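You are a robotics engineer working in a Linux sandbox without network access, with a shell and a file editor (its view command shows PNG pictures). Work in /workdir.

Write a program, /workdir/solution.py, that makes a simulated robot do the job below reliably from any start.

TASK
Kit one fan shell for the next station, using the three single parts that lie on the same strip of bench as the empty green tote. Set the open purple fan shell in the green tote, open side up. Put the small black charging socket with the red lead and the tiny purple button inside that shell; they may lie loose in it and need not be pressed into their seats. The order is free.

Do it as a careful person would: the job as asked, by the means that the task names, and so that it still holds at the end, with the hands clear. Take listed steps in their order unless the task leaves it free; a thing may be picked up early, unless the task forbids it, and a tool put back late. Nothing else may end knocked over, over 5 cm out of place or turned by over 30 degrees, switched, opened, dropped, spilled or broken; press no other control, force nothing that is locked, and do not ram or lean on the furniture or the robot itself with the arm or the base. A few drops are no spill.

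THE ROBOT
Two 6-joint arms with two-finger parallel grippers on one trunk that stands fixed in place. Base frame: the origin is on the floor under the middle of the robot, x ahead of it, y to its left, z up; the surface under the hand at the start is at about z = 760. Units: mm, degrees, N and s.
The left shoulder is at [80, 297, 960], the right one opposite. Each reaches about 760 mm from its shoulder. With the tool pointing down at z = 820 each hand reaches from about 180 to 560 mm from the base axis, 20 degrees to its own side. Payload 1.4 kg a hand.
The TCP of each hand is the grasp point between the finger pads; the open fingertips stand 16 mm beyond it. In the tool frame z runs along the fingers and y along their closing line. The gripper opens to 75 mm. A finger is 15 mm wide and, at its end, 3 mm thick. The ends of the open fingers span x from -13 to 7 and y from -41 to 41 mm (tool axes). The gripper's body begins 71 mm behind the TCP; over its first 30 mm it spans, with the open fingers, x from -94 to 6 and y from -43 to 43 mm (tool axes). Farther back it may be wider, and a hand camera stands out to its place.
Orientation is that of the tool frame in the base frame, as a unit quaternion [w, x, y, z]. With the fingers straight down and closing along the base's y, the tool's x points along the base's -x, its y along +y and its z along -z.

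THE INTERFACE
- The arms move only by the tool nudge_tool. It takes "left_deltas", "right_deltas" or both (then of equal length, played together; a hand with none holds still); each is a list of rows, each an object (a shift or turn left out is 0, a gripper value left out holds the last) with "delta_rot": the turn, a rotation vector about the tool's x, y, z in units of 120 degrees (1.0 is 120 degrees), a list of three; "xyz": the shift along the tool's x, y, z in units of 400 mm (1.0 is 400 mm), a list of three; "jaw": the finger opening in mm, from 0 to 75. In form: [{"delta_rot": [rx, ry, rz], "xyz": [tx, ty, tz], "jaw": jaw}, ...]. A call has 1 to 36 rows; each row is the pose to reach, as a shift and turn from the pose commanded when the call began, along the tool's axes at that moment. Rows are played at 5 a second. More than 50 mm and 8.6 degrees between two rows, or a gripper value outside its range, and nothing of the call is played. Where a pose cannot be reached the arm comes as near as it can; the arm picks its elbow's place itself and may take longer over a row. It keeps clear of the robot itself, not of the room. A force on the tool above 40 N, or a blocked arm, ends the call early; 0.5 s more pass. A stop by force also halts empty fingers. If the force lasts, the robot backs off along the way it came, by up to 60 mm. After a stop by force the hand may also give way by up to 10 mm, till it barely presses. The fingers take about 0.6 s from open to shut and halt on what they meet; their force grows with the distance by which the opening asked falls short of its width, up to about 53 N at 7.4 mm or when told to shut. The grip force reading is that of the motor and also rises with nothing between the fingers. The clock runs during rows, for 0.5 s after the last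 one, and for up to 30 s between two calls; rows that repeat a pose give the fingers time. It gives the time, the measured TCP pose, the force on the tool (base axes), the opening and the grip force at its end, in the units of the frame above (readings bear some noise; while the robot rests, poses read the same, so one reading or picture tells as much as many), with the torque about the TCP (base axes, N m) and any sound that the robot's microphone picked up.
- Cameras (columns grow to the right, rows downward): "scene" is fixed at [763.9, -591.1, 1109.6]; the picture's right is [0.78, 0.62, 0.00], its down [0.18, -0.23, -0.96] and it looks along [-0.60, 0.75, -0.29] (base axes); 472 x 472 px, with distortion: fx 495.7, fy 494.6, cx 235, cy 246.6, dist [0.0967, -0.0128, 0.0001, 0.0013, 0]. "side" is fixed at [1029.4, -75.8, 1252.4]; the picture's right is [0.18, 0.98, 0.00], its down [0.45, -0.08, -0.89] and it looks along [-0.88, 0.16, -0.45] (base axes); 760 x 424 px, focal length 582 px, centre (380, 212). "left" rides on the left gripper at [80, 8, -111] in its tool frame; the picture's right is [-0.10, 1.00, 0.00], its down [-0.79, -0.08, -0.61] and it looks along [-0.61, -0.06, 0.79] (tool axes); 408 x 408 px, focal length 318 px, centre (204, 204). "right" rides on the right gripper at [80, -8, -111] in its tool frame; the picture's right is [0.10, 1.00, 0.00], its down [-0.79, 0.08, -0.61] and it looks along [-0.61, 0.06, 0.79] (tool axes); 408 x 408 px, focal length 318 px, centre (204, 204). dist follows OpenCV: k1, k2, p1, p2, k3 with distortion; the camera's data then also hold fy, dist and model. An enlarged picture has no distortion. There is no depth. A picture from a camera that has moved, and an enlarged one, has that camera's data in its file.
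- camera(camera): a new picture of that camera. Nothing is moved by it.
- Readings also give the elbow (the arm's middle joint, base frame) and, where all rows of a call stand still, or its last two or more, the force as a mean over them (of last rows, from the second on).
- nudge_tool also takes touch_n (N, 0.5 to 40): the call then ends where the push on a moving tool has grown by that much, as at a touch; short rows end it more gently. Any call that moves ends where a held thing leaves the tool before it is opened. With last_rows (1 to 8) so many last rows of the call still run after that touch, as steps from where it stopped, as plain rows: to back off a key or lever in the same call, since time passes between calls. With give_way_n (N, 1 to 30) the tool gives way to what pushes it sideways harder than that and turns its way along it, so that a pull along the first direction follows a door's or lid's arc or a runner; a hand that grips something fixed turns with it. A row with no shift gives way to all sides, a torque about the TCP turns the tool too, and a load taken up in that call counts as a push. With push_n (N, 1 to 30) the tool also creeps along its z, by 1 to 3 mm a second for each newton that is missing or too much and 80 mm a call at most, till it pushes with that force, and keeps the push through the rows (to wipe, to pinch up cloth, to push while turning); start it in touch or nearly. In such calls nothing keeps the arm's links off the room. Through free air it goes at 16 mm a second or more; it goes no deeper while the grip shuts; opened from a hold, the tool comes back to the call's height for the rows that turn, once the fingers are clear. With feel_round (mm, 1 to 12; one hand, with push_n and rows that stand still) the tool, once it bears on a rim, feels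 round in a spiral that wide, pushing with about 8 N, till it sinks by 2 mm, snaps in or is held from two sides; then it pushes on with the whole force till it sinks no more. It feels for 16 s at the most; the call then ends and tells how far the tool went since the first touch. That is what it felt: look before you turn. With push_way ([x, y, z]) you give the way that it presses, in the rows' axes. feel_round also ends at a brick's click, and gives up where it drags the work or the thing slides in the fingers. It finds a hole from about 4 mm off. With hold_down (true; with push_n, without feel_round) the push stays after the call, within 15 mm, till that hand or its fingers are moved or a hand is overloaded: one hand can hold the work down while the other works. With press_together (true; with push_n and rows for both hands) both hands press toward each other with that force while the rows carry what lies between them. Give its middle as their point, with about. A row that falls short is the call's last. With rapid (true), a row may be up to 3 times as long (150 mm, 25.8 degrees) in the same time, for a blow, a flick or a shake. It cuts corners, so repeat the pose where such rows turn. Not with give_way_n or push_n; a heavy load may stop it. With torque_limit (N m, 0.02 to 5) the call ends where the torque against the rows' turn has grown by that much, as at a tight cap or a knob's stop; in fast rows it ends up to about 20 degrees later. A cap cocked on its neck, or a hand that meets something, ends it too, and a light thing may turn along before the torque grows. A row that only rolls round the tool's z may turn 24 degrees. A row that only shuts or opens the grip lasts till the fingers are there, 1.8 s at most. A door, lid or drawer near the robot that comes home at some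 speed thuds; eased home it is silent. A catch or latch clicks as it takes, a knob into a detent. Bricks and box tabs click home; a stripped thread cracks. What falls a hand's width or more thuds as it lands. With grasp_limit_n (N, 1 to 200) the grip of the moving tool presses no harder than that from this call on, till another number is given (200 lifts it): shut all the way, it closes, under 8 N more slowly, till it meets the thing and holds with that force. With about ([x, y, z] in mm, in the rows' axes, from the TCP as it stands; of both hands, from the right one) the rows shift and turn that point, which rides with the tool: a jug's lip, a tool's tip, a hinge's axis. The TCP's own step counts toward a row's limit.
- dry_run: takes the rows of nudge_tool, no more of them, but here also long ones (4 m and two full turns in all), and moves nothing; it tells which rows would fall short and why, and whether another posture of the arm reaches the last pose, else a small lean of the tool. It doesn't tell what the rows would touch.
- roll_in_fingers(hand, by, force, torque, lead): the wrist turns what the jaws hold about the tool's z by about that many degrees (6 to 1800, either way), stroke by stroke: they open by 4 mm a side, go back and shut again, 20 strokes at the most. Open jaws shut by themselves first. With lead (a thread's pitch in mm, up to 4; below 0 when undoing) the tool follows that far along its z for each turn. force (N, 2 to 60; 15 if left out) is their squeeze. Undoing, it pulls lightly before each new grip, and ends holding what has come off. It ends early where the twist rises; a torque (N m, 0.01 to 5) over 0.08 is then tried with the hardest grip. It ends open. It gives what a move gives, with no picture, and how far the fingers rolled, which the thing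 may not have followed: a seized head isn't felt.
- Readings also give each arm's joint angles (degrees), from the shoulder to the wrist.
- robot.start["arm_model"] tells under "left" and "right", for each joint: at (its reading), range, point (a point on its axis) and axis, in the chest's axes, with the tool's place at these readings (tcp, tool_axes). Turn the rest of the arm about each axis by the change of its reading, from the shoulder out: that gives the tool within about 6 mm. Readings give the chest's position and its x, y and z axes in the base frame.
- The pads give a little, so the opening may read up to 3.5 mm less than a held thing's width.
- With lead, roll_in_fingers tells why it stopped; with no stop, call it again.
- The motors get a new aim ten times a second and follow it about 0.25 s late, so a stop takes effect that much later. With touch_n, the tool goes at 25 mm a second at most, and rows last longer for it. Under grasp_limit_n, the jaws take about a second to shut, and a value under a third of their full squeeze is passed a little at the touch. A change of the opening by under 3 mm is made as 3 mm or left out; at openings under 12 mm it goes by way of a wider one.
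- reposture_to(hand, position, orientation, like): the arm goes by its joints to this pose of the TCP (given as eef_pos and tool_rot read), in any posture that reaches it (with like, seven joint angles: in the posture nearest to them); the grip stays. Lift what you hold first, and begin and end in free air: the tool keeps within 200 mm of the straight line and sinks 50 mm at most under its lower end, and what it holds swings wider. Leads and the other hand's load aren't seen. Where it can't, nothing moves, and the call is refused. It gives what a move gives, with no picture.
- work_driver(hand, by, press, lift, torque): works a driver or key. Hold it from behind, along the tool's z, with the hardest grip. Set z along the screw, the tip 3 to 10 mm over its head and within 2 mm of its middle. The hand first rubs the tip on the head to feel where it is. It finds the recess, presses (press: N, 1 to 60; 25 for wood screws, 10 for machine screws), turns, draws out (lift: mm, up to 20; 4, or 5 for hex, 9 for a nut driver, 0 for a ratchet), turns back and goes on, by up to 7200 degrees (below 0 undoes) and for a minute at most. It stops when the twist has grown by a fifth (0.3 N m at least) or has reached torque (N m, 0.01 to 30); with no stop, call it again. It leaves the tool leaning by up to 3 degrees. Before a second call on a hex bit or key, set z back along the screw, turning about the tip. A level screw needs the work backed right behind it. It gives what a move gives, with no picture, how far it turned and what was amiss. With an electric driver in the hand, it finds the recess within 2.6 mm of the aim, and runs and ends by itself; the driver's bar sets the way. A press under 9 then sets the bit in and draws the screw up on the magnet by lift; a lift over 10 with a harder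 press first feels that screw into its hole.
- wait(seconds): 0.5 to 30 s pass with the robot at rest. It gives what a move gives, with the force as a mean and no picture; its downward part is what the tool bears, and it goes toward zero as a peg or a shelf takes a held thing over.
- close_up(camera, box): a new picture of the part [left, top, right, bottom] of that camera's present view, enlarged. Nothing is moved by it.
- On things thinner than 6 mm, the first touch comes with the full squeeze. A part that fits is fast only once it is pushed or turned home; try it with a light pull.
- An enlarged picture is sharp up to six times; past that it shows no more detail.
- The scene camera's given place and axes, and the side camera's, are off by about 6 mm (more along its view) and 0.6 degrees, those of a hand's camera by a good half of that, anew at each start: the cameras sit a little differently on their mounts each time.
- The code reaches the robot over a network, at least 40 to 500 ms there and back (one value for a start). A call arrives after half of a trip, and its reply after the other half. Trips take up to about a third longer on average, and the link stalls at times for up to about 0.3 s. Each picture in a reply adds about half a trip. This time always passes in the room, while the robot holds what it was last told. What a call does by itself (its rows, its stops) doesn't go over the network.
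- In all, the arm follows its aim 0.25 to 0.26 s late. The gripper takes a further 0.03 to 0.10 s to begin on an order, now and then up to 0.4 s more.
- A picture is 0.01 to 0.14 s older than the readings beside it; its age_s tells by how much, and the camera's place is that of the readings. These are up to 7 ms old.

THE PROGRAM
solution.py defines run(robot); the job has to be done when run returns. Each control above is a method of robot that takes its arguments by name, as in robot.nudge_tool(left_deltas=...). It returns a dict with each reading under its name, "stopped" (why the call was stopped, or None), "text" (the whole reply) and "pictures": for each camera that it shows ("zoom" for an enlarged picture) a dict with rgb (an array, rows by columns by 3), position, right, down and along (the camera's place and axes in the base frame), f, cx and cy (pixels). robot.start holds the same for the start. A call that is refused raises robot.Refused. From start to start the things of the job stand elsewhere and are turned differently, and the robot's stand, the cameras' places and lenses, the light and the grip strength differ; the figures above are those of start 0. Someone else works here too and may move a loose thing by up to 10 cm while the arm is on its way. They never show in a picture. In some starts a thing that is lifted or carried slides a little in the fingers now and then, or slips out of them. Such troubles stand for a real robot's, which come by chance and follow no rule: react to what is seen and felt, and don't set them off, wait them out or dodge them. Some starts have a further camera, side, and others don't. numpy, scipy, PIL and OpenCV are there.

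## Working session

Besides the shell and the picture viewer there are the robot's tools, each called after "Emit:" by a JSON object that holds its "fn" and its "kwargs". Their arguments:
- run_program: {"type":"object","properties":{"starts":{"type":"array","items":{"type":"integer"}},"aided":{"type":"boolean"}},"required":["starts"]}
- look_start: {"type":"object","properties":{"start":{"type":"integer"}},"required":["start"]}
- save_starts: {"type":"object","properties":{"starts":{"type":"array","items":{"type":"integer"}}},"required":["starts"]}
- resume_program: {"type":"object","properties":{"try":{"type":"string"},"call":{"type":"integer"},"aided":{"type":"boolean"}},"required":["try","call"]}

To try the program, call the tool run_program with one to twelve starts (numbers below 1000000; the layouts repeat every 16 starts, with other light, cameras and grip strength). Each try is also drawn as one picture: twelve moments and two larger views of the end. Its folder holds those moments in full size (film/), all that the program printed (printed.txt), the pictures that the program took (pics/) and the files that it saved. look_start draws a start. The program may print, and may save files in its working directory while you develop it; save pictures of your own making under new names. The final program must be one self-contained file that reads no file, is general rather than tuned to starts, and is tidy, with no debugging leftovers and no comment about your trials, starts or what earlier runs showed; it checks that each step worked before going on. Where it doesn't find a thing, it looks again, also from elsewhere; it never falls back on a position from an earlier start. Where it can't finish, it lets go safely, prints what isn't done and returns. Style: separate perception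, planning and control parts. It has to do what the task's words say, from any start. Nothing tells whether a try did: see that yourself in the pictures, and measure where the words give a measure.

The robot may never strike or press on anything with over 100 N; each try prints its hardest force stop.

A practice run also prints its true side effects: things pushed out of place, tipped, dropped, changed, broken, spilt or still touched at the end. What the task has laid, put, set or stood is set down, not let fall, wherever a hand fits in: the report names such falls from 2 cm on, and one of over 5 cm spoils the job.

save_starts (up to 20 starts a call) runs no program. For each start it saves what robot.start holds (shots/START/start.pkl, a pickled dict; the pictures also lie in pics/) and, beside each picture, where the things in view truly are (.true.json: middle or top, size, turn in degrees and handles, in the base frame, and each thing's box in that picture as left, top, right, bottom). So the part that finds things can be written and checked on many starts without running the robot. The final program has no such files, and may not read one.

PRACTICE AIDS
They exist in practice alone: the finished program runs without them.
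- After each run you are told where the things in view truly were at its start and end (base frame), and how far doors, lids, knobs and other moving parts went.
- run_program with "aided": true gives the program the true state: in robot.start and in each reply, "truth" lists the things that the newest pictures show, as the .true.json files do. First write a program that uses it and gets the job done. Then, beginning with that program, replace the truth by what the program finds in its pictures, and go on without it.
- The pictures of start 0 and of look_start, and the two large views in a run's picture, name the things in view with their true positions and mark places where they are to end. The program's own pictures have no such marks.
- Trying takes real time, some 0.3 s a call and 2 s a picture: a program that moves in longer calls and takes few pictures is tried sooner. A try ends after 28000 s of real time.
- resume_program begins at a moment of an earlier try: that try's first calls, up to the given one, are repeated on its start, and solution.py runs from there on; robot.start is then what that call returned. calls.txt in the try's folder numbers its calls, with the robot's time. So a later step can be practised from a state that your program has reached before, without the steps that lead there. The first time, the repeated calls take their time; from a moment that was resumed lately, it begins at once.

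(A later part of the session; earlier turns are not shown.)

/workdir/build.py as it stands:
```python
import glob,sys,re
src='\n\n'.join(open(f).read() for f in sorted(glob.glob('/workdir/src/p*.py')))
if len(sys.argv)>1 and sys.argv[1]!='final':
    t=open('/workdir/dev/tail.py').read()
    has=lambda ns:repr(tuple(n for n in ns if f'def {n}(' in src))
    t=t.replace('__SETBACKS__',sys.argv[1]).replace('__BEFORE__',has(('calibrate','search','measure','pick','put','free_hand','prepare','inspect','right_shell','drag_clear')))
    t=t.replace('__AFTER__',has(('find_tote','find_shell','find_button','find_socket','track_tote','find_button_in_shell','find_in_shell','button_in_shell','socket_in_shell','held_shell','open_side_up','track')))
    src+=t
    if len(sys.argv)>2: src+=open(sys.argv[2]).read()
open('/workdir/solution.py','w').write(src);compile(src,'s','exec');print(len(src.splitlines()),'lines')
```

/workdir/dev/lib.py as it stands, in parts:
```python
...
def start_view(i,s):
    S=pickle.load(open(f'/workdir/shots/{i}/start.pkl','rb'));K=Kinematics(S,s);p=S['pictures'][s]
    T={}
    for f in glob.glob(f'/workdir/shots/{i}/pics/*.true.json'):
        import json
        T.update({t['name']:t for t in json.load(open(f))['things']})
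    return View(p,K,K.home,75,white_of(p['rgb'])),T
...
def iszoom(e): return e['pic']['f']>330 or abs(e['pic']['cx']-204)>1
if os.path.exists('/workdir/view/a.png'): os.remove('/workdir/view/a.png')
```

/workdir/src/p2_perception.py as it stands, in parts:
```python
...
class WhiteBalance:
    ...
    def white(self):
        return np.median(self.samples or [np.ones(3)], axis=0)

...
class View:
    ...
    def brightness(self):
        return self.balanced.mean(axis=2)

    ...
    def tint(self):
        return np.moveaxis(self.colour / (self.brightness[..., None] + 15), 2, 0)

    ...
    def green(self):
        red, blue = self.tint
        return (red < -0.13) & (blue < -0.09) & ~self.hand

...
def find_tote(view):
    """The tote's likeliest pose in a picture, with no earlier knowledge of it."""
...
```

Emit:
{"fn": "save_starts", "kwargs": {"starts": [100,101,102,103,104,105,106,107,108,109,110,111,112,113,114,115,116,117,118,119]}}

```text
shots/100: start.pkl, pics/000_scene.true.json, pics/000_right.true.json, pics/000_left.true.json, pics/000_side.true.json
shots/101: start.pkl, pics/000_scene.true.json, pics/000_right.true.json, pics/000_left.true.json, pics/000_side.true.json
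shots/102: start.pkl, pics/000_scene.true.json, pics/000_right.true.json, pics/000_left.true.json, pics/000_side.true.json
shots/103: start.pkl, pics/000_scene.true.json, pics/000_right.true.json, pics/000_left.true.json, pics/000_side.true.json
shots/104: start.pkl, pics/000_scene.true.json, pics/000_right.true.json, pics/000_left.true.json, pics/000_side.true.json
shots/105: start.pkl, pics/000_scene.true.json, pics/000_right.true.json, pics/000_left.true.json, pics/000_side.true.json
shots/106: start.pkl, pics/000_scene.true.json, pics/000_right.true.json, pics/000_left.true.json, pics/000_side.true.json
shots/107: start.pkl, pics/000_scene.true.json, pics/000_right.true.json, pics/000_left.true.json, pics/000_side.true.json
shots/108: start.pkl, pics/000_scene.true.json, pics/000_right.true.json, pics/000_left.true.json, pics/000_side.true.json
shots/109: start.pkl, pics/000_scene.true.json, pics/000_right.true.json, pics/000_left.true.json, pics/000_side.true.json
shots/110: start.pkl, pics/000_scene.true.json, pics/000_right.true.json, pics/000_left.true.json, pics/000_side.true.json
shots/111: start.pkl, pics/000_scene.true.json, pics/000_right.true.json, pics/000_left.true.json, pics/000_side.true.json
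shots/112: start.pkl, pics/000_scene.true.json, pics/000_right.true.json, pics/000_left.true.json, pics/000_side.true.json
shots/113: start.pkl, pics/000_scene.true.json, pics/000_right.true.json, pics/000_left.true.json, pics/000_side.true.json
shots/114: start.pkl, pics/000_scene.true.json, pics/000_right.true.json, pics/000_left.true.json, pics/000_side.true.json
shots/115: start.pkl, pics/000_scene.true.json, pics/000_right.true.json, pics/000_left.true.json, pics/000_side.true.json
shots/116: start.pkl, pics/000_scene.true.json, pics/000_right.true.json, pics/000_left.true.json, pics/000_side.true.json
shots/117: start.pkl, pics/000_scene.true.json, pics/000_right.true.json, pics/000_left.true.json, pics/000_side.true.json
shots/118: start.pkl, pics/000_scene.true.json, pics/000_right.true.json, pics/000_left.true.json, pics/000_side.true.json
shots/119: start.pkl, pics/000_scene.true.json, pics/000_right.true.json, pics/000_left.true.json, pics/000_side.true.json
```

```bash
ls /workdir/shots | wc -l; df -h /workdir | tail -1
```

```text
56
/dev/vda        252G  2.9G   79G   4% /
```

Emit:
{"fn": "save_starts", "kwargs": {"starts": [120,121,122,123,124,125,126,127,128,129,130,131,132,133,134,135,136,137,138,139]}}

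```text
shots/120: start.pkl, pics/000_scene.true.json, pics/000_right.true.json, pics/000_left.true.json, pics/000_side.true.json
shots/121: start.pkl, pics/000_scene.true.json, pics/000_right.true.json, pics/000_left.true.json, pics/000_side.true.json
shots/122: start.pkl, pics/000_scene.true.json, pics/000_right.true.json, pics/000_left.true.json, pics/000_side.true.json
shots/123: start.pkl, pics/000_scene.true.json, pics/000_right.true.json, pics/000_left.true.json, pics/000_side.true.json
shots/124: start.pkl, pics/000_scene.true.json, pics/000_right.true.json, pics/000_left.true.json, pics/000_side.true.json
shots/125: start.pkl, pics/000_scene.true.json, pics/000_right.true.json, pics/000_left.true.json, pics/000_side.true.json
shots/126: start.pkl, pics/000_scene.true.json, pics/000_right.true.json, pics/000_left.true.json, pics/000_side.true.json
shots/127: start.pkl, pics/000_scene.true.json, pics/000_right.true.json, pics/000_left.true.json, pics/000_side.true.json
shots/128: start.pkl, pics/000_scene.true.json, pics/000_right.true.json, pics/000_left.true.json, pics/000_side.true.json
shots/129: start.pkl, pics/000_scene.true.json, pics/000_right.true.json, pics/000_left.true.json, pics/000_side.true.json
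shots/130: start.pkl, pics/000_scene.true.json, pics/000_right.true.json, pics/000_left.true.json, pics/000_side.true.json
shots/131: start.pkl, pics/000_scene.true.json, pics/000_right.true.json, pics/000_left.true.json, pics/000_side.true.json
shots/132: start.pkl, pics/000_scene.true.json, pics/000_right.true.json, pics/000_left.true.json, pics/000_side.true.json
shots/133: start.pkl, pics/000_scene.true.json, pics/000_right.true.json, pics/000_left.true.json, pics/000_side.true.json
shots/134: start.pkl, pics/000_scene.true.json, pics/000_right.true.json, pics/000_left.true.json, pics/000_side.true.json
shots/135: start.pkl, pics/000_scene.true.json, pics/000_right.true.json, pics/000_left.true.json, pics/000_side.true.json
shots/136: start.pkl, pics/000_scene.true.json, pics/000_right.true.json, pics/000_left.true.json, pics/000_side.true.json
shots/137: start.pkl, pics/000_scene.true.json, pics/000_right.true.json, pics/000_left.true.json, pics/000_side.true.json
shots/138: start.pkl, pics/000_scene.true.json, pics/000_right.true.json, pics/000_left.true.json, pics/000_side.true.json
shots/139: start.pkl, pics/000_scene.true.json, pics/000_right.true.json, pics/000_left.true.json, pics/000_side.true.json
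```

Emit:
{"fn": "save_starts", "kwargs": {"starts": [140,141,142,143,144,145,146,147,148,149,150,151,152,153,154,155,156,157,158,159]}}

```text
shots/140: start.pkl, pics/000_scene.true.json, pics/000_right.true.json, pics/000_left.true.json, pics/000_side.true.json
shots/141: start.pkl, pics/000_scene.true.json, pics/000_right.true.json, pics/000_left.true.json, pics/000_side.true.json
shots/142: start.pkl, pics/000_scene.true.json, pics/000_right.true.json, pics/000_left.true.json, pics/000_side.true.json
shots/143: start.pkl, pics/000_scene.true.json, pics/000_right.true.json, pics/000_left.true.json, pics/000_side.true.json
shots/144: start.pkl, pics/000_scene.true.json, pics/000_right.true.json, pics/000_left.true.json, pics/000_side.true.json
shots/145: start.pkl, pics/000_scene.true.json, pics/000_right.true.json, pics/000_left.true.json, pics/000_side.true.json
shots/146: start.pkl, pics/000_scene.true.json, pics/000_right.true.json, pics/000_left.true.json, pics/000_side.true.json
shots/147: start.pkl, pics/000_scene.true.json, pics/000_right.true.json, pics/000_left.true.json, pics/000_side.true.json
shots/148: start.pkl, pics/000_scene.true.json, pics/000_right.true.json, pics/000_left.true.json, pics/000_side.true.json
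shots/149: start.pkl, pics/000_scene.true.json, pics/000_right.true.json, pics/000_left.true.json, pics/000_side.true.json
shots/150: start.pkl, pics/000_scene.true.json, pics/000_right.true.json, pics/000_left.true.json, pics/000_side.true.json
shots/151: start.pkl, pics/000_scene.true.json, pics/000_right.true.json, pics/000_left.true.json, pics/000_side.true.json
shots/152: start.pkl, pics/000_scene.true.json, pics/000_right.true.json, pics/000_left.true.json, pics/000_side.true.json
shots/153: start.pkl, pics/000_scene.true.json, pics/000_right.true.json, pics/000_left.true.json, pics/000_side.true.json
shots/154: start.pkl, pics/000_scene.true.json, pics/000_right.true.json, pics/000_left.true.json, pics/000_side.true.json
shots/155: start.pkl, pics/000_scene.true.json, pics/000_right.true.json, pics/000_left.true.json, pics/000_side.true.json
shots/156: start.pkl, pics/000_scene.true.json, pics/000_right.true.json, pics/000_left.true.json, pics/000_side.true.json
shots/157: start.pkl, pics/000_scene.true.json, pics/000_right.true.json, pics/000_left.true.json, pics/000_side.true.json
shots/158: start.pkl, pics/000_scene.true.json, pics/000_right.true.json, pics/000_left.true.json, pics/000_side.true.json
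shots/159: start.pkl, pics/000_scene.true.json, pics/000_right.true.json, pics/000_left.true.json, pics/000_side.true.json
```

Emit:
{"fn": "save_starts", "kwargs": {"starts": [160,161,162,163,164,165,166,167,168,169,170,171,172,173,174,175,176,177,178,179]}}

```text
shots/160: start.pkl, pics/000_scene.true.json, pics/000_right.true.json, pics/000_left.true.json, pics/000_side.true.json
shots/161: start.pkl, pics/000_scene.true.json, pics/000_right.true.json, pics/000_left.true.json, pics/000_side.true.json
shots/162: start.pkl, pics/000_scene.true.json, pics/000_right.true.json, pics/000_left.true.json, pics/000_side.true.json
shots/163: start.pkl, pics/000_scene.true.json, pics/000_right.true.json, pics/000_left.true.json, pics/000_side.true.json
shots/164: start.pkl, pics/000_scene.true.json, pics/000_right.true.json, pics/000_left.true.json, pics/000_side.true.json
shots/165: start.pkl, pics/000_scene.true.json, pics/000_right.true.json, pics/000_left.true.json, pics/000_side.true.json
shots/166: start.pkl, pics/000_scene.true.json, pics/000_right.true.json, pics/000_left.true.json, pics/000_side.true.json
shots/167: start.pkl, pics/000_scene.true.json, pics/000_right.true.json, pics/000_left.true.json, pics/000_side.true.json
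shots/168: start.pkl, pics/000_scene.true.json, pics/000_right.true.json, pics/000_left.true.json, pics/000_side.true.json
shots/169: start.pkl, pics/000_scene.true.json, pics/000_right.true.json, pics/000_left.true.json, pics/000_side.true.json
shots/170: start.pkl, pics/000_scene.true.json, pics/000_right.true.json, pics/000_left.true.json, pics/000_side.true.json
shots/171: start.pkl, pics/000_scene.true.json, pics/000_right.true.json, pics/000_left.true.json, pics/000_side.true.json
shots/172: start.pkl, pics/000_scene.true.json, pics/000_right.true.json, pics/000_left.true.json, pics/000_side.true.json
shots/173: start.pkl, pics/000_scene.true.json, pics/000_right.true.json, pics/000_left.true.json, pics/000_side.true.json
shots/174: start.pkl, pics/000_scene.true.json, pics/000_right.true.json, pics/000_left.true.json, pics/000_side.true.json
shots/175: start.pkl, pics/000_scene.true.json, pics/000_right.true.json, pics/000_left.true.json, pics/000_side.true.json
shots/176: start.pkl, pics/000_scene.true.json, pics/000_right.true.json, pics/000_left.true.json, pics/000_side.true.json
shots/177: start.pkl, pics/000_scene.true.json, pics/000_right.true.json, pics/000_left.true.json, pics/000_side.true.json
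shots/178: start.pkl, pics/000_scene.true.json, pics/000_right.true.json, pics/000_left.true.json, pics/000_side.true.json
shots/179: start.pkl, pics/000_scene.true.json, pics/000_right.true.json, pics/000_left.true.json, pics/000_side.true.json
```

Emit:
{"fn": "save_starts", "kwargs": {"starts": [180,181,182,183,184,185,186,187,188,189,190,191,192,193,194,195,196,197,198,199]}}

```text
shots/180: start.pkl, pics/000_scene.true.json, pics/000_right.true.json, pics/000_left.true.json, pics/000_side.true.json
shots/181: start.pkl, pics/000_scene.true.json, pics/000_right.true.json, pics/000_left.true.json, pics/000_side.true.json
shots/182: start.pkl, pics/000_scene.true.json, pics/000_right.true.json, pics/000_left.true.json, pics/000_side.true.json
shots/183: start.pkl, pics/000_scene.true.json, pics/000_right.true.json, pics/000_left.true.json, pics/000_side.true.json
shots/184: start.pkl, pics/000_scene.true.json, pics/000_right.true.json, pics/000_left.true.json, pics/000_side.true.json
shots/185: start.pkl, pics/000_scene.true.json, pics/000_right.true.json, pics/000_left.true.json, pics/000_side.true.json
shots/186: start.pkl, pics/000_scene.true.json, pics/000_right.true.json, pics/000_left.true.json, pics/000_side.true.json
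shots/187: start.pkl, pics/000_scene.true.json, pics/000_right.true.json, pics/000_left.true.json, pics/000_side.true.json
shots/188: start.pkl, pics/000_scene.true.json, pics/000_right.true.json, pics/000_left.true.json, pics/000_side.true.json
shots/189: start.pkl, pics/000_scene.true.json, pics/000_right.true.json, pics/000_left.true.json, pics/000_side.true.json
shots/190: start.pkl, pics/000_scene.true.json, pics/000_right.true.json, pics/000_left.true.json, pics/000_side.true.json
shots/191: start.pkl, pics/000_scene.true.json, pics/000_right.true.json, pics/000_left.true.json, pics/000_side.true.json
shots/192: start.pkl, pics/000_scene.true.json, pics/000_right.true.json, pics/000_left.true.json, pics/000_side.true.json
shots/193: start.pkl, pics/000_scene.true.json, pics/000_right.true.json, pics/000_left.true.json, pics/000_side.true.json
shots/194: start.pkl, pics/000_scene.true.json, pics/000_right.true.json, pics/000_left.true.json, pics/000_side.true.json
shots/195: start.pkl, pics/000_scene.true.json, pics/000_right.true.json, pics/000_left.true.json, pics/000_side.true.json
shots/196: start.pkl, pics/000_scene.true.json, pics/000_right.true.json, pics/000_left.true.json, pics/000_side.true.json
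shots/197: start.pkl, pics/000_scene.true.json, pics/000_right.true.json, pics/000_left.true.json, pics/000_side.true.json
shots/198: start.pkl, pics/000_scene.true.json, pics/000_right.true.json, pics/000_left.true.json, pics/000_side.true.json
shots/199: start.pkl, pics/000_scene.true.json, pics/000_right.true.json, pics/000_left.true.json, pics/000_side.true.json
```

```bash
cd /workdir && cat > dev/t27.py <<'E'
from lib import *
np.set_printoptions(precision=2,suppress=True)
R=[]
for i in sorted(map(int,os.listdir('shots'))):
    for s in('left','right'):
        v,T=start_view(i,s);g=v.rgb.astype(np.float32).mean(2);b=(~v.hand)&(~v.green)&(v.brightness>100)
        noise=np.median(np.abs(g-cv2.blur(g,(3,3)))[b]);gr=np.hypot(*np.gradient(g));sharp=np.percentile(gr,99.7)/np.percentile(g,90)
        f=find_tote(v)
        R.append(dict(i=i,s=s,warm=v.white[0]-v.white[2],green=v.white[1],bright=np.percentile(v.brightness[~v.hand],75),burnt=(v.rgb.min(2)>245).mean(),noise=noise,sharp=sharp,sat=-np.median(v.tint[0][v.green]) if v.green.any() else .5,v=v))
ims=[]
for k in('warm','green','bright','burnt','noise','sharp','sat'):
    r=sorted(R,key=lambda x:x[k]);print(k,'med %.2f'%r[len(r)//2][k],*[f"{x['i']}{x['s'][0]}:{x[k]:.2f}" for x in r[:4]],'...',*[f"{x['i']}{x['s'][0]}:{x[k]:.2f}" for x in r[-4:]])
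    for x in ([r[0],r[-1]] if k in('warm','green','bright') else [r[0]] if k in('sharp','sat') else [r[-1]]):
        im=cv2.resize(x['v'].rgb,(280,280));cv2.putText(im,f"{k} {x['i']}{x['s'][0]}",(5,270),0,.6,(255,255,0),1);ims.append(im)
cv2.imwrite('view/a.png',np.vstack([np.hstack(ims[:5]),np.hstack(ims[5:10])])[:,:,::-1])
E
python dev/t27.py
```

```text
warm med 0.04 182r:-0.20 6l:-0.12 195r:-0.12 30l:-0.12 ... 181r:0.18 181l:0.22 130l:0.33 5l:0.36
green med 1.01 5l:0.96 186r:0.98 30l:0.98 161r:0.99 ... 133l:1.03 132r:1.03 132l:1.04 182r:1.04
bright med 162.50 148r:116.12 181r:118.03 179r:118.64 110r:122.35 ... 139r:216.93 129l:217.69 145l:218.84 138l:223.86
burnt med 0.00 0r:0.00 2l:0.00 3r:0.00 5l:0.00 ... 170r:0.04 100r:0.04 139r:0.04 185r:0.06
noise med 0.78 125l:0.37 16l:0.37 122l:0.37 155l:0.37 ... 164r:1.41 100l:1.41 109r:1.41 149r:1.48
sharp med 0.40 34l:0.26 8r:0.27 185r:0.27 167l:0.27 ... 154l:0.59 17l:0.59 33r:0.60 143l:0.60
sat med 0.38 185l:0.25 25l:0.26 117r:0.26 35r:0.27 ... 135l:0.54 187l:0.56 103l:0.58 159l:0.59
```

View /workdir/view/a.png

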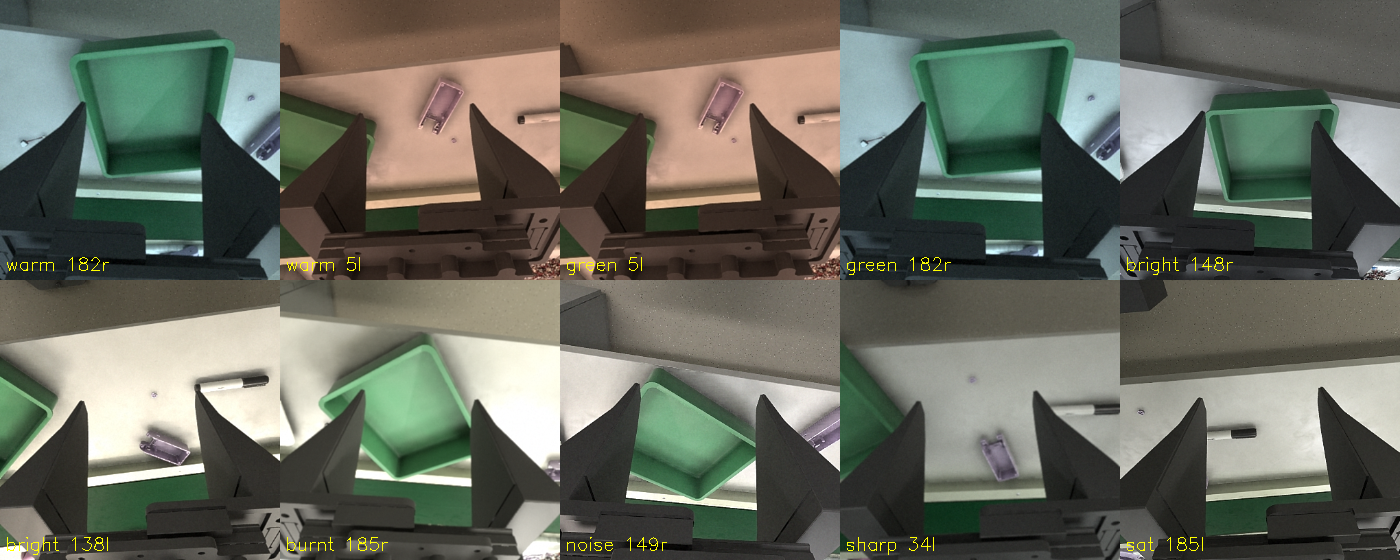

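```bash
cd /workdir && python build.py 6
```

```text
1608 lines
```

Emit:
{"fn": "run_program", "kwargs": {"starts": [69,182,130,181,148,138,185,139,149,100,167,117], "aided": true}}

```text
start 69: the program ran to its end; ended at 252 s after 146 calls; force stops 0; side effects: none; picture: runs/026_start69/film.png
truly, at the start (base frame, mm): fan shell middle [418.0, 177.0, 774.0], turned -30.0 degrees; passed tote middle [472.0, -83.0, 790.0], turned -117.0 degrees; charging socket middle [541.0, -246.0, 764.0], turned 130.0 degrees; small button middle [503.0, 205.0, 762.0], turned -151.0 degrees; socket lead middle [526.0, -217.0, 763.0], turned to -0.0 degrees (shut 0.0, open 105.0); marker pen middle [465.0, 400.0, 769.0], turned 90.0 degrees; kitchen scale middle [485.0, -400.0, 769.0], turned -90.0 degrees; kitchen scale tare button middle [399.0, -455.0, 779.0], slid to -0.0 (shut 0.0, open 2.0)
truly, at the end (base frame, mm): fan shell middle [450.0, -50.0, 777.0], turned 62.0 degrees; passed tote middle [471.0, -83.0, 790.0], turned -118.0 degrees; charging socket middle [453.0, -41.0, 770.0], turned -112.0 degrees; small button middle [445.0, -64.0, 768.0], turned 63.0 degrees; kitchen scale tare button middle [399.0, -455.0, 779.0], slid to -0.0 (shut 0.0, open 2.0); marker pen middle [465.0, 400.0, 769.0], turned 90.0 degrees; counting dish middle [420.0, -572.0, 775.0], turned 93.0 degrees; kitchen scale middle [485.0, -400.0, 769.0], turned -90.0 degrees; socket lead middle [435.0, -67.0, 768.0], turned to 5.7 degrees (shut 0.0, open 105.0)
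truly, parts that move: socket lead turns from 0 (shut) to 105 (open) degrees: -0 at the start, -28.6 to 5.7 on the way, 5.7 at the end; kitchen scale tare button slides from 0 (shut) to 2 (open) mm: -0 at the start, -0 to -0 on the way, -0 at the end
The fan shell is kitted.

start 182: the program ran to its end; ended at 262 s after 150 calls; force stops 0; side effects: none; picture: runs/026_start182/film.png
truly, at the start (base frame, mm): fan shell middle [426.0, 270.0, 774.0], turned -15.0 degrees; passed tote middle [381.0, 31.0, 790.0], turned 12.0 degrees; charging socket middle [491.0, -195.0, 764.0], turned 130.0 degrees; small button middle [351.0, 197.0, 762.0], turned 119.0 degrees; marker pen middle [415.0, 450.0, 769.0], turned 90.0 degrees; socket lead middle [476.0, -167.0, 763.0], turned to -0.0 degrees (shut 0.0, open 105.0); kitchen scale middle [435.0, -350.0, 769.0], turned -90.0 degrees
truly, at the end (base frame, mm): fan shell middle [364.0, -7.0, 777.0], turned 13.0 degrees; passed tote middle [381.0, 31.0, 790.0], turned 12.0 degrees; charging socket middle [333.0, -13.0, 770.0], turned 15.0 degrees; small button middle [352.0, -9.0, 768.0], turned 102.0 degrees; kitchen scale tare button middle [349.0, -405.0, 779.0], slid to -0.0 (shut 0.0, open 2.0); counting dish middle [370.0, -522.0, 775.0], turned 93.0 degrees; marker pen middle [415.0, 450.0, 769.0], turned 90.0 degrees; kitchen scale middle [435.0, -350.0, 769.0], turned -90.0 degrees; bottom left spares cabinet drawer middle [500.0, -665.0, 783.0], slid to 0.0 (shut 0.0, open 109.0)
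truly, parts that move: socket lead turns from 0 (shut) to 105 (open) degrees: -0 at the start, -0.1 to 25.5 on the way, 25.5 at the end; kitchen scale tare button slides from 0 (shut) to 2 (open) mm: -0 at the start, -0 to -0 on the way, -0 at the end; bottom left spares cabinet drawer slides from 0 (shut) to 109 (open) mm: 0 at the start, 0 to 0 on the way, 0 at the end
Setback: the fan shell isn't where it was
The fan shell is kitted.

start 130: the program ran to its end; ended at 282 s after 173 calls; force stops 0; side effects: none; picture: runs/026_start130/film.png
truly, at the start (base frame, mm): fan shell middle [510.0, 308.0, 774.0], turned -161.0 degrees; passed tote middle [397.0, 14.0, 790.0], turned -66.0 degrees; charging socket middle [491.0, -195.0, 764.0], turned 130.0 degrees; small button middle [349.0, 266.0, 762.0], turned 113.0 degrees; socket lead middle [476.0, -167.0, 763.0], turned to -0.0 degrees (shut 0.0, open 105.0); marker pen middle [415.0, 450.0, 769.0], turned 90.0 degrees; kitchen scale middle [435.0, -350.0, 769.0], turned -90.0 degrees; kitchen scale tare button middle [349.0, -405.0, 779.0], slid to -0.0 (shut 0.0, open 2.0)
truly, at the end (base frame, mm): fan shell middle [418.0, -25.0, 777.0], turned -155.0 degrees; passed tote middle [397.0, 14.0, 790.0], turned -66.0 degrees; charging socket middle [449.0, -10.0, 770.0], turned -152.0 degrees; small button middle [427.0, -19.0, 768.0], turned -157.0 degrees; kitchen scale tare button middle [349.0, -405.0, 779.0], slid to -0.0 (shut 0.0, open 2.0); counting dish middle [370.0, -522.0, 775.0], turned 93.0 degrees; marker pen middle [415.0, 450.0, 769.0], turned 90.0 degrees; kitchen scale middle [435.0, -350.0, 769.0], turned -90.0 degrees; bottom left spares cabinet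 drawer middle [500.0, -665.0, 783.0], slid to 0.0 (shut 0.0, open 109.0)
truly, parts that move: socket lead turns from 0 (shut) to 105 (open) degrees: -0 at the start, -0.1 to 21.7 on the way, 21.7 at the end; kitchen scale tare button slides from 0 (shut) to 2 (open) mm: -0 at the start, -0 to -0 on the way, -0 at the end; bottom left spares cabinet drawer slides from 0 (shut) to 109 (open) mm: 0 at the start, 0 to 0 on the way, 0 at the end
Setback: the fan shell isn't where it was
The fan shell is kitted.

start 181: the program ran to its end; ended at 239 s after 154 calls; force stops 0; side effects: none; picture: runs/026_start181/film.png
truly, at the start (base frame, mm): fan shell middle [418.0, 177.0, 774.0], turned -30.0 degrees; passed tote middle [472.0, -83.0, 790.0], turned -117.0 degrees; charging socket middle [541.0, -246.0, 764.0], turned 130.0 degrees; small button middle [503.0, 205.0, 762.0], turned -151.0 degrees; marker pen middle [465.0, 400.0, 769.0], turned 90.0 degrees; socket lead middle [526.0, -217.0, 763.0], turned to -0.0 degrees (shut 0.0, open 105.0); kitchen scale middle [485.0, -400.0, 769.0], turned -90.0 degrees
truly, at the end (base frame, mm): fan shell middle [448.0, -52.0, 777.0], turned 64.0 degrees; passed tote middle [472.0, -83.0, 790.0], turned -118.0 degrees; charging socket middle [449.0, -44.0, 770.0], turned -110.0 degrees; small button middle [445.0, -67.0, 768.0], turned 65.0 degrees; kitchen scale tare button middle [399.0, -455.0, 779.0], slid to -0.0 (shut 0.0, open 2.0); marker pen middle [465.0, 400.0, 769.0], turned 90.0 degrees; counting dish middle [420.0, -572.0, 775.0], turned 93.0 degrees; kitchen scale middle [485.0, -400.0, 769.0], turned -90.0 degrees; socket lead middle [431.0, -71.0, 768.0],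 turned to 5.3 degrees (shut 0.0, open 105.0); third left spares cabinet drawer middle [550.0, -716.0, 841.0], slid to 0.0 (shut 0.0, open 109.0)
truly, parts that move: socket lead turns from 0 (shut) to 105 (open) degrees: -0 at the start, -21.6 to 5.3 on the way, 5.3 at the end; kitchen scale tare button slides from 0 (shut) to 2 (open) mm: -0 at the start, -0 to -0 on the way, -0 at the end; third left spares cabinet drawer slides from 0 (shut) to 109 (open) mm: 0 at the start, 0 to 0 on the way, 0 at the end
Setback: the fan shell isn't where it was
The fan shell is kitted.

start 148: the program ran to its end; ended at 225 s after 145 calls; force stops 0; side effects: none; picture: runs/026_start148/film.png
truly, at the start (base frame, mm): fan shell middle [557.0, 216.0, 774.0], turned 134.0 degrees; passed tote middle [449.0, 25.0, 790.0], turned 13.0 degrees; charging socket middle [541.0, -195.0, 764.0], turned 130.0 degrees; small button middle [423.0, 324.0, 762.0], turned -11.0 degrees; marker pen middle [465.0, 450.0, 769.0], turned 90.0 degrees; socket lead middle [526.0, -167.0, 763.0], turned to -0.0 degrees (shut 0.0, open 105.0); kitchen scale middle [485.0, -350.0, 769.0], turned -90.0 degrees; kitchen scale tare button middle [399.0, -405.0, 779.0], slid to -0.0 (shut 0.0, open 2.0)
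truly, at the end (base frame, mm): fan shell middle [411.0, 18.0, 777.0], turned 102.0 degrees; passed tote middle [449.0, 25.0, 790.0], turned 13.0 degrees; charging socket middle [415.0, -12.0, 771.0], turned 110.0 degrees; small button middle [408.0, 5.0, 768.0], turned -80.0 degrees; kitchen scale tare button middle [399.0, -405.0, 779.0], slid to -0.0 (shut 0.0, open 2.0); counting dish middle [420.0, -522.0, 775.0], turned 93.0 degrees; marker pen middle [465.0, 450.0, 769.0], turned 90.0 degrees; kitchen scale middle [485.0, -350.0, 769.0], turned -90.0 degrees; bottom left spares cabinet drawer middle [550.0, -665.0, 783.0], slid to 0.0 (shut 0.0, open 109.0)
truly, parts that move: socket lead turns from 0 (shut) to 105 (open) degrees: -0 at the start, -0.1 to 26 on the way, 26 at the end; kitchen scale tare button slides from 0 (shut) to 2 (open) mm: -0 at the start, -0 to -0 on the way, -0 at the end; bottom left spares cabinet drawer slides from 0 (shut) to 109 (open) mm: 0 at the start, 0 to 0 on the way, 0 at the end
Setback: the fan shell isn't where it was
The fan shell is kitted.

start 138: the program ran to its end; ended at 254 s after 165 calls; force stops 0; side effects: none; picture: runs/026_start138/film.png
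truly, at the start (base frame, mm): fan shell middle [544.0, 314.0, 774.0], turned -125.0 degrees; passed tote middle [395.0, -18.0, 790.0], turned -50.0 degrees; charging socket middle [491.0, -195.0, 764.0], turned 130.0 degrees; small button middle [419.0, 303.0, 762.0], turned -129.0 degrees; socket lead middle [476.0, -167.0, 763.0], turned to -0.0 degrees (shut 0.0, open 105.0); marker pen middle [415.0, 450.0, 769.0], turned 90.0 degrees; kitchen scale middle [435.0, -350.0, 769.0], turned -90.0 degrees; kitchen scale tare button middle [349.0, -405.0, 779.0], slid to -0.0 (shut 0.0, open 2.0)
truly, at the end (base frame, mm): fan shell middle [420.0, -50.0, 777.0], turned 40.0 degrees; passed tote middle [395.0, -18.0, 790.0], turned -50.0 degrees; charging socket middle [397.0, -72.0, 770.0], turned 58.0 degrees; small button middle [413.0, -60.0, 768.0], turned 129.0 degrees; kitchen scale tare button middle [349.0, -405.0, 779.0], slid to -0.0 (shut 0.0, open 2.0); counting dish middle [370.0, -522.0, 775.0], turned 93.0 degrees; marker pen middle [415.0, 450.0, 769.0], turned 90.0 degrees; kitchen scale middle [435.0, -350.0, 769.0], turned -90.0 degrees; bottom left spares cabinet drawer middle [500.0, -665.0, 783.0], slid to 0.0 (shut 0.0, open 109.0); socket lead middle [419.0, -51.0, 779.0], turned to 21.5 degrees (shut 0.0, open 105.0)
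truly, parts that move: socket lead turns from 0 (shut) to 105 (open) degrees: -0 at the start, -0.1 to 21.6 on the way, 21.5 at the end; kitchen scale tare button slides from 0 (shut) to 2 (open) mm: -0 at the start, -0 to -0 on the way, -0 at the end; bottom left spares cabinet drawer slides from 0 (shut) to 109 (open) mm: 0 at the start, 0 to 0 on the way, 0 at the end
The fan shell is kitted.

start 185: the program ran to its end; ended at 326 s after 163 calls; force stops 0; side effects: none; picture: runs/026_start185/film.png
truly, at the start (base frame, mm): fan shell middle [553.0, 334.0, 774.0], turned -82.0 degrees; passed tote middle [430.0, -34.0, 790.0], turned -146.0 degrees; charging socket middle [491.0, -195.0, 764.0], turned 130.0 degrees; small button middle [346.0, 315.0, 762.0], turned 53.0 degrees; marker pen middle [415.0, 450.0, 769.0], turned 90.0 degrees; socket lead middle [476.0, -167.0, 763.0], turned to -0.0 degrees (shut 0.0, open 105.0); kitchen scale middle [435.0, -350.0, 769.0], turned -90.0 degrees; kitchen scale tare button middle [349.0, -405.0, 779.0], slid to -0.0 (shut 0.0, open 2.0)
truly, at the end (base frame, mm): fan shell middle [407.0, -29.0, 777.0], turned 35.0 degrees; passed tote middle [430.0, -34.0, 790.0], turned -146.0 degrees; charging socket middle [380.0, -46.0, 772.0], turned 38.0 degrees; small button middle [397.0, -33.0, 768.0], turned -144.0 degrees; kitchen scale tare button middle [349.0, -405.0, 779.0], slid to -0.0 (shut 0.0, open 2.0); counting dish middle [370.0, -522.0, 775.0], turned 93.0 degrees; marker pen middle [415.0, 450.0, 769.0], turned 90.0 degrees; kitchen scale middle [435.0, -350.0, 769.0], turned -90.0 degrees; bottom left spares cabinet drawer middle [500.0, -665.0, 783.0], slid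 to 0.0 (shut 0.0, open 109.0)
truly, parts that move: socket lead turns from 0 (shut) to 105 (open) degrees: -0 at the start, -0.1 to 29.1 on the way, 29.1 at the end; kitchen scale tare button slides from 0 (shut) to 2 (open) mm: -0 at the start, -0 to -0 on the way, -0 at the end; bottom left spares cabinet drawer slides from 0 (shut) to 109 (open) mm: 0 at the start, 0 to 0 on the way, 0 at the end
Setback: the tote didn't stand still for its pictures
Setback: the fan shell isn't where it was
The fan shell is kitted.

start 139: the program ran to its end; ended at 294 s after 147 calls; force stops 0; side effects: none; picture: runs/026_start139/film.png
truly, at the start (base frame, mm): fan shell middle [496.0, 238.0, 774.0], turned -107.0 degrees; passed tote middle [358.0, -49.0, 790.0], turned -164.0 degrees; charging socket middle [441.0, -196.0, 764.0], turned 130.0 degrees; small button middle [366.0, 155.0, 762.0], turned -166.0 degrees; socket lead middle [426.0, -167.0, 763.0], turned to -0.0 degrees (shut 0.0, open 105.0); marker pen middle [365.0, 450.0, 769.0], turned 90.0 degrees; kitchen scale middle [385.0, -350.0, 769.0], turned -90.0 degrees; kitchen scale tare button middle [299.0, -405.0, 779.0], slid to -0.0 (shut 0.0, open 2.0)
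truly, at the end (base frame, mm): fan shell middle [345.0, -71.0, 777.0], turned 16.0 degrees; passed tote middle [358.0, -49.0, 790.0], turned -164.0 degrees; charging socket middle [319.0, -76.0, 771.0], turned 24.0 degrees; small button middle [340.0, -73.0, 768.0], turned -158.0 degrees; kitchen scale tare button middle [299.0, -405.0, 779.0], slid to -0.0 (shut 0.0, open 2.0); marker pen middle [365.0, 450.0, 769.0], turned 90.0 degrees; counting dish middle [320.0, -522.0, 775.0], turned 93.0 degrees; kitchen scale middle [385.0, -350.0, 769.0], turned -90.0 degrees; bottom left spares cabinet drawer middle [450.0, -665.0, 783.0], slid to 0.0 (shut 0.0, open 109.0); socket lead middle [348.0, -72.0, 778.0], turned to 40.3 degrees (shut 0.0, open 105.0)
truly, parts that move: socket lead turns from 0 (shut) to 105 (open) degrees: -0 at the start, -0.2 to 40.4 on the way, 40.3 at the end; kitchen scale tare button slides from 0 (shut) to 2 (open) mm: -0 at the start, -0 to -0 on the way, -0 at the end; second left spares cabinet drawer slides from 0 (shut) to 109 (open) mm: 0 at the start, 0 to 0 on the way, 0 at the end; third left spares cabinet drawer slides from 0 (shut) to 109 (open) mm: 0 at the start, 0 to 0 on the way, 0 at the end; third middle spares cabinet drawer slides from 0 (shut) to 109 (open) mm: 0 at the start, 0 to 0 on the way, 0 at the end; bottom middle spares cabinet drawer slides from 0 (shut) to 109 (open) mm: 0 at the start, 0 to 0 on the way, 0 at the end; bottom left spares cabinet drawer slides from 0 (shut) to 109 (open) mm: 0 at the start, 0 to 0 on the way, 0 at the end
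The fan shell is kitted.

start 149: the program ran to its end; ended at 243 s after 147 calls; force stops 0; side effects: none; picture: runs/026_start149/film.png
truly, at the start (base frame, mm): fan shell middle [418.0, 177.0, 774.0], turned -30.0 degrees; passed tote middle [472.0, -83.0, 790.0], turned -117.0 degrees; charging socket middle [541.0, -246.0, 764.0], turned 130.0 degrees; small button middle [503.0, 205.0, 762.0], turned -151.0 degrees; socket lead middle [526.0, -217.0, 763.0], turned to -0.0 degrees (shut 0.0, open 105.0); marker pen middle [465.0, 400.0, 769.0], turned 90.0 degrees; kitchen scale middle [485.0, -400.0, 769.0], turned -90.0 degrees; kitchen scale tare button middle [399.0, -455.0, 779.0], slid to -0.0 (shut 0.0, open 2.0)
truly, at the end (base frame, mm): fan shell middle [450.0, -54.0, 777.0], turned 62.0 degrees; passed tote middle [472.0, -83.0, 790.0], turned -118.0 degrees; charging socket middle [453.0, -50.0, 771.0], turned -113.0 degrees; small button middle [445.0, -70.0, 768.0], turned 62.0 degrees; kitchen scale tare button middle [399.0, -455.0, 779.0], slid to -0.0 (shut 0.0, open 2.0); marker pen middle [465.0, 400.0, 769.0], turned 90.0 degrees; counting dish middle [420.0, -572.0, 775.0], turned 93.0 degrees; kitchen scale middle [485.0, -400.0, 769.0], turned -90.0 degrees; socket lead middle [434.0, -76.0, 768.0], turned to 10.6 degrees (shut 0.0, open 105.0); third left spares cabinet drawer middle [550.0, -716.0, 841.0], slid to 0.0 (shut 0.0, open 109.0)
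truly, parts that move: socket lead turns from 0 (shut) to 105 (open) degrees: -0 at the start, -0.9 to 10.6 on the way, 10.6 at the end; kitchen scale tare button slides from 0 (shut) to 2 (open) mm: -0 at the start, -0 to -0 on the way, -0 at the end; third left spares cabinet drawer slides from 0 (shut) to 109 (open) mm: 0 at the start, 0 to 0 on the way, 0 at the end
The fan shell is kitted.

start 100: the program ran to its end; ended at 246 s after 159 calls; force stops 0; side effects: none; picture: runs/026_start100/film.png
truly, at the start (base frame, mm): fan shell middle [557.0, 216.0, 774.0], turned 134.0 degrees; passed tote middle [449.0, 25.0, 790.0], turned 13.0 degrees; charging socket middle [541.0, -195.0, 764.0], turned 130.0 degrees; small button middle [423.0, 324.0, 762.0], turned -11.0 degrees; marker pen middle [465.0, 450.0, 769.0], turned 90.0 degrees; socket lead middle [526.0, -167.0, 763.0], turned to -0.0 degrees (shut 0.0, open 105.0); kitchen scale middle [485.0, -350.0, 769.0], turned -90.0 degrees
truly, at the end (base frame, mm): fan shell middle [409.0, 13.0, 777.0], turned 105.0 degrees; passed tote middle [449.0, 25.0, 790.0], turned 13.0 degrees; charging socket middle [416.0, -20.0, 770.0], turned 108.0 degrees; small button middle [411.0, 0.0, 768.0], turned -172.0 degrees; kitchen scale tare button middle [399.0, -405.0, 779.0], slid to -0.0 (shut 0.0, open 2.0); counting dish middle [420.0, -522.0, 775.0], turned 93.0 degrees; marker pen middle [465.0, 450.0, 769.0], turned 90.0 degrees; kitchen scale middle [485.0, -350.0, 769.0], turned -90.0 degrees; bottom left spares cabinet drawer middle [550.0, -665.0, 783.0], slid to 0.0 (shut 0.0, open 109.0)
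truly, parts that move: socket lead turns from 0 (shut) to 105 (open) degrees: -0 at the start, -0.1 to 24.7 on the way, 24.6 at the end; kitchen scale tare button slides from 0 (shut) to 2 (open) mm: -0 at the start, -0 to -0 on the way, -0 at the end; third left spares cabinet drawer slides from 0 (shut) to 109 (open) mm: 0 at the start, 0 to 0 on the way, 0 at the end; bottom left spares cabinet drawer slides from 0 (shut) to 109 (open) mm: 0 at the start, 0 to 0 on the way, 0 at the end
Setback: the fan shell isn't where it was
The fan shell is kitted.

start 167: the program ran to its end; ended at 248 s after 150 calls; force stops 0; side effects: none; picture: runs/026_start167/film.png
truly, at the start (base frame, mm): fan shell middle [413.0, 342.0, 774.0], turned -94.0 degrees; passed tote middle [354.0, 41.0, 790.0], turned -145.0 degrees; charging socket middle [441.0, -146.0, 764.0], turned 130.0 degrees; small button middle [316.0, 230.0, 762.0], turned 67.0 degrees; socket lead middle [426.0, -117.0, 763.0], turned to -0.0 degrees (shut 0.0, open 105.0); marker pen middle [365.0, 500.0, 769.0], turned 90.0 degrees; kitchen scale middle [385.0, -300.0, 769.0], turned -90.0 degrees; kitchen scale tare button middle [299.0, -355.0, 779.0], slid to -0.0 (shut 0.0, open 2.0)
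truly, at the end (base frame, mm): fan shell middle [355.0, 0.0, 777.0], turned 35.0 degrees; passed tote middle [354.0, 41.0, 790.0], turned -145.0 degrees; charging socket middle [327.0, -19.0, 770.0], turned 39.0 degrees; small button middle [345.0, -8.0, 768.0], turned -149.0 degrees; kitchen scale tare button middle [299.0, -355.0, 779.0], slid to -0.0 (shut 0.0, open 2.0); counting dish middle [320.0, -472.0, 775.0], turned 93.0 degrees; marker pen middle [365.0, 500.0, 769.0], turned 90.0 degrees; kitchen scale middle [385.0, -300.0, 769.0], turned -90.0 degrees; second left spares cabinet drawer middle [450.0, -615.0, 899.0], slid to 0.0 (shut 0.0, open 109.0); third left spares cabinet drawer middle [450.0, -615.0, 841.0], slid to 0.0 (shut 0.0, open 109.0); bottom left spares cabinet drawer middle [450.0, -615.0, 783.0], slid to 0.0 (shut 0.0, open 109.0); top drawer unit drawer middle [356.0, -580.0, 560.0], slid to 0.0 (shut 0.0, open 165.0)
truly, parts that move: socket lead turns from 0 (shut) to 105 (open) degrees: -0 at the start, -0 to 29.3 on the way, 29.3 at the end; kitchen scale tare button slides from 0 (shut) to 2 (open) mm: -0 at the start, -0 to -0 on the way, -0 at the end; second left spares cabinet drawer slides from 0 (shut) to 109 (open) mm: 0 at the start, 0 to 0 on the way, 0 at the end; third left spares cabinet drawer slides from 0 (shut) to 109 (open) mm: 0 at the start, 0 to 0 on the way, 0 at the end; bottom left spares cabinet drawer slides from 0 (shut) to 109 (open) mm: 0 at the start, 0 to 0 on the way, 0 at the end; top drawer unit drawer slides from 0 (shut) to 165 (open) mm: 0 at the start, 0 to 0 on the way, 0 at the end
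The fan shell is kitted.

start 117: the program ran to its end; ended at 220 s after 137 calls; force stops 0; side effects: none; picture: runs/026_start117/film.png
truly, at the start (base frame, mm): fan shell middle [418.0, 177.0, 774.0], turned -30.0 degrees; passed tote middle [472.0, -83.0, 790.0], turned -117.0 degrees; charging socket middle [541.0, -246.0, 764.0], turned 130.0 degrees; small button middle [503.0, 205.0, 762.0], turned -151.0 degrees; socket lead middle [526.0, -217.0, 763.0], turned to -0.0 degrees (shut 0.0, open 105.0); marker pen middle [465.0, 400.0, 769.0], turned 90.0 degrees
truly, at the end (base frame, mm): fan shell middle [453.0, -48.0, 777.0], turned 64.0 degrees; passed tote middle [472.0, -83.0, 790.0], turned -118.0 degrees; charging socket middle [455.0, -40.0, 770.0], turned -114.0 degrees; small button middle [446.0, -61.0, 768.0], turned 64.0 degrees; kitchen scale tare button middle [399.0, -455.0, 779.0], slid to -0.0 (shut 0.0, open 2.0); marker pen middle [465.0, 400.0, 769.0], turned 90.0 degrees; counting dish middle [420.0, -572.0, 775.0], turned 93.0 degrees; kitchen scale middle [485.0, -400.0, 769.0], turned -90.0 degrees; socket lead middle [435.0, -66.0, 768.0], turned to 7.2 degrees (shut 0.0, open 105.0)
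truly, parts that move: socket lead turns from 0 (shut) to 105 (open) degrees: -0 at the start, -6.9 to 7.2 on the way, 7.2 at the end; kitchen scale tare button slides from 0 (shut) to 2 (open) mm: -0 at the start, -0 to -0 on the way, -0 at the end
The fan shell is kitted.
```

```bash
cd /workdir && for s in 182 130 181 148 185 100; do echo "== $s"; grep -E "TRUE fan shell|SETBACK" runs/026_start$s/out.txt | head -4 | cut -c1-90; done; grep -E "TRUE passed tote|TRUE charging" runs/026_start69/out.txt | head -8 | cut -c1-90;  grep -B12 "SETBACK.*stand still" runs/026_start185/out.txt | grep -v " g " | cut -c1-170; grep calib runs/026_start185/out.txt
```

```text
== 182
   2.8         TRUE fan shell ([426.0, 270.0, 774.0], -15.0, 0)
  64.4         TRUE fan shell ([393.0, 351.0, 774.0], -19.0, 0)
  64.4 !! SETBACK 30 the fan shell isn't where it was
  89.4         TRUE fan shell ([393.0, 353.0, 774.0], -19.0, 0)
== 130
   2.5         TRUE fan shell ([510.0, 308.0, 774.0], -161.0, 0)
  64.1         TRUE fan shell ([486.0, 238.0, 774.0], -162.0, 0)
  64.1 !! SETBACK 33 the fan shell isn't where it was
  84.0         TRUE fan shell ([489.0, 237.0, 809.0], -162.0, 1)
== 181
   2.9         TRUE fan shell ([418.0, 177.0, 774.0], -30.0, 0)
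  58.3         TRUE fan shell ([416.0, 271.0, 773.0], -39.0, 0)
  58.3         TRUE fan shell ([416.0, 271.0, 774.0], -39.0, 0)
  58.3 !! SETBACK 30 the fan shell isn't where it was
== 148
   2.8         TRUE fan shell ([557.0, 216.0, 774.0], 134.0, 0)
  55.9         TRUE fan shell ([504.0, 207.0, 774.0], 131.0, 0)
  55.9 !! SETBACK 28 the fan shell isn't where it was
  72.3         TRUE fan shell ([505.0, 208.0, 774.0], 131.0, 0)
== 185
   2.3         TRUE fan shell ([553.0, 334.0, 774.0], -82.0, 0)
  24.3 !! SETBACK 11 the tote didn't stand still for its pictures
  89.9         TRUE fan shell ([465.0, 344.0, 774.0], -84.0, 0)
  89.9 !! SETBACK 38 the fan shell isn't where it was
== 100
   2.1         TRUE fan shell ([557.0, 216.0, 774.0], 134.0, 0)
  57.0         TRUE fan shell ([553.0, 281.0, 774.0], 132.0, 0)
  57.0 !! SETBACK 30 the fan shell isn't where it was
  80.3         TRUE fan shell ([552.0, 280.0, 774.0], 132.0, 0)
   2.0         TRUE passed tote ([472.0, -83.0, 790.0], -117.0, 0)
   2.0         TRUE charging socket ([541.0, -246.0, 764.0], 130.0, 104)
  90.4         TRUE passed tote ([472.0, -83.0, 790.0], -118.0, 0)
  94.5         TRUE passed tote ([472.0, -83.0, 790.0], -117.0, 0)
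 217.6         TRUE passed tote ([472.0, -83.0, 790.0], -118.0, 0)
 217.6         TRUE charging socket ([539.0, -247.0, 764.0], 144.0, 100)
 219.3         TRUE passed tote ([471.0, -83.0, 790.0], -118.0, 0)
 219.3         TRUE charging socket ([535.0, -247.0, 793.0], 140.0, 99)
  24.3    find_tote v5 -> Fit(<[423.9, -28.6, 760.0] y34 t0> m0.96 o0.99 s0.72)
  24.3    find_tote v7 -> Fit(<[428.8, -30.8, 760.0] y34 t0> m0.91 o0.99 s0.94)
  24.3    find_tote v9 -> Fit(<[429.9, -31.8, 760.0] y35 t0> m0.89 o0.99 s0.83)
  24.3    find_tote v11 -> Fit(<[424.9, -31.9, 760.0] y35 t0> m0.96 o0.99 s0.94)
  24.3    calibrate_joints  -> <[431.9, -27.0, 760.0] y35 t0>
  24.3    track_tote v5 <[431.9, -27.0, 760.0] y35 t0> -> <[431.2, -26.6, 760.0] y35 t0>
  24.3    track_tote v7 <[431.9, -27.0, 760.0] y35 t0> -> <[431.6, -26.6, 760.0] y35 t0>
  24.3    track_tote v9 <[431.9, -27.0, 760.0] y35 t0> -> None
  24.3 !! SETBACK 11 the tote didn't stand still for its pictures
   2.3 >> calibrate 
  24.3    calibrate_joints  -> <[431.9, -27.0, 760.0] y35 t0>
  24.3 >> calibrate 
  48.0    calibrate_joints  -> <[430.1, -27.9, 760.0] y35 t0>
  55.2 >> calibrate 
  77.4    calibrate_joints  -> <[429.9, -32.2, 760.0] y34 t0>
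 326.0 calib left [ 0.   0.3 -0.3 -3.6 -0.1  1.4] [-16.    1.5   2. ] [-2.3 -0.6  3.2]
 326.0 calib right [ 0.   0.  -0.8 -0.5  1.2 -0.6] [-6.6  4.  -4.3] [3.4 0.1 0. ]
```

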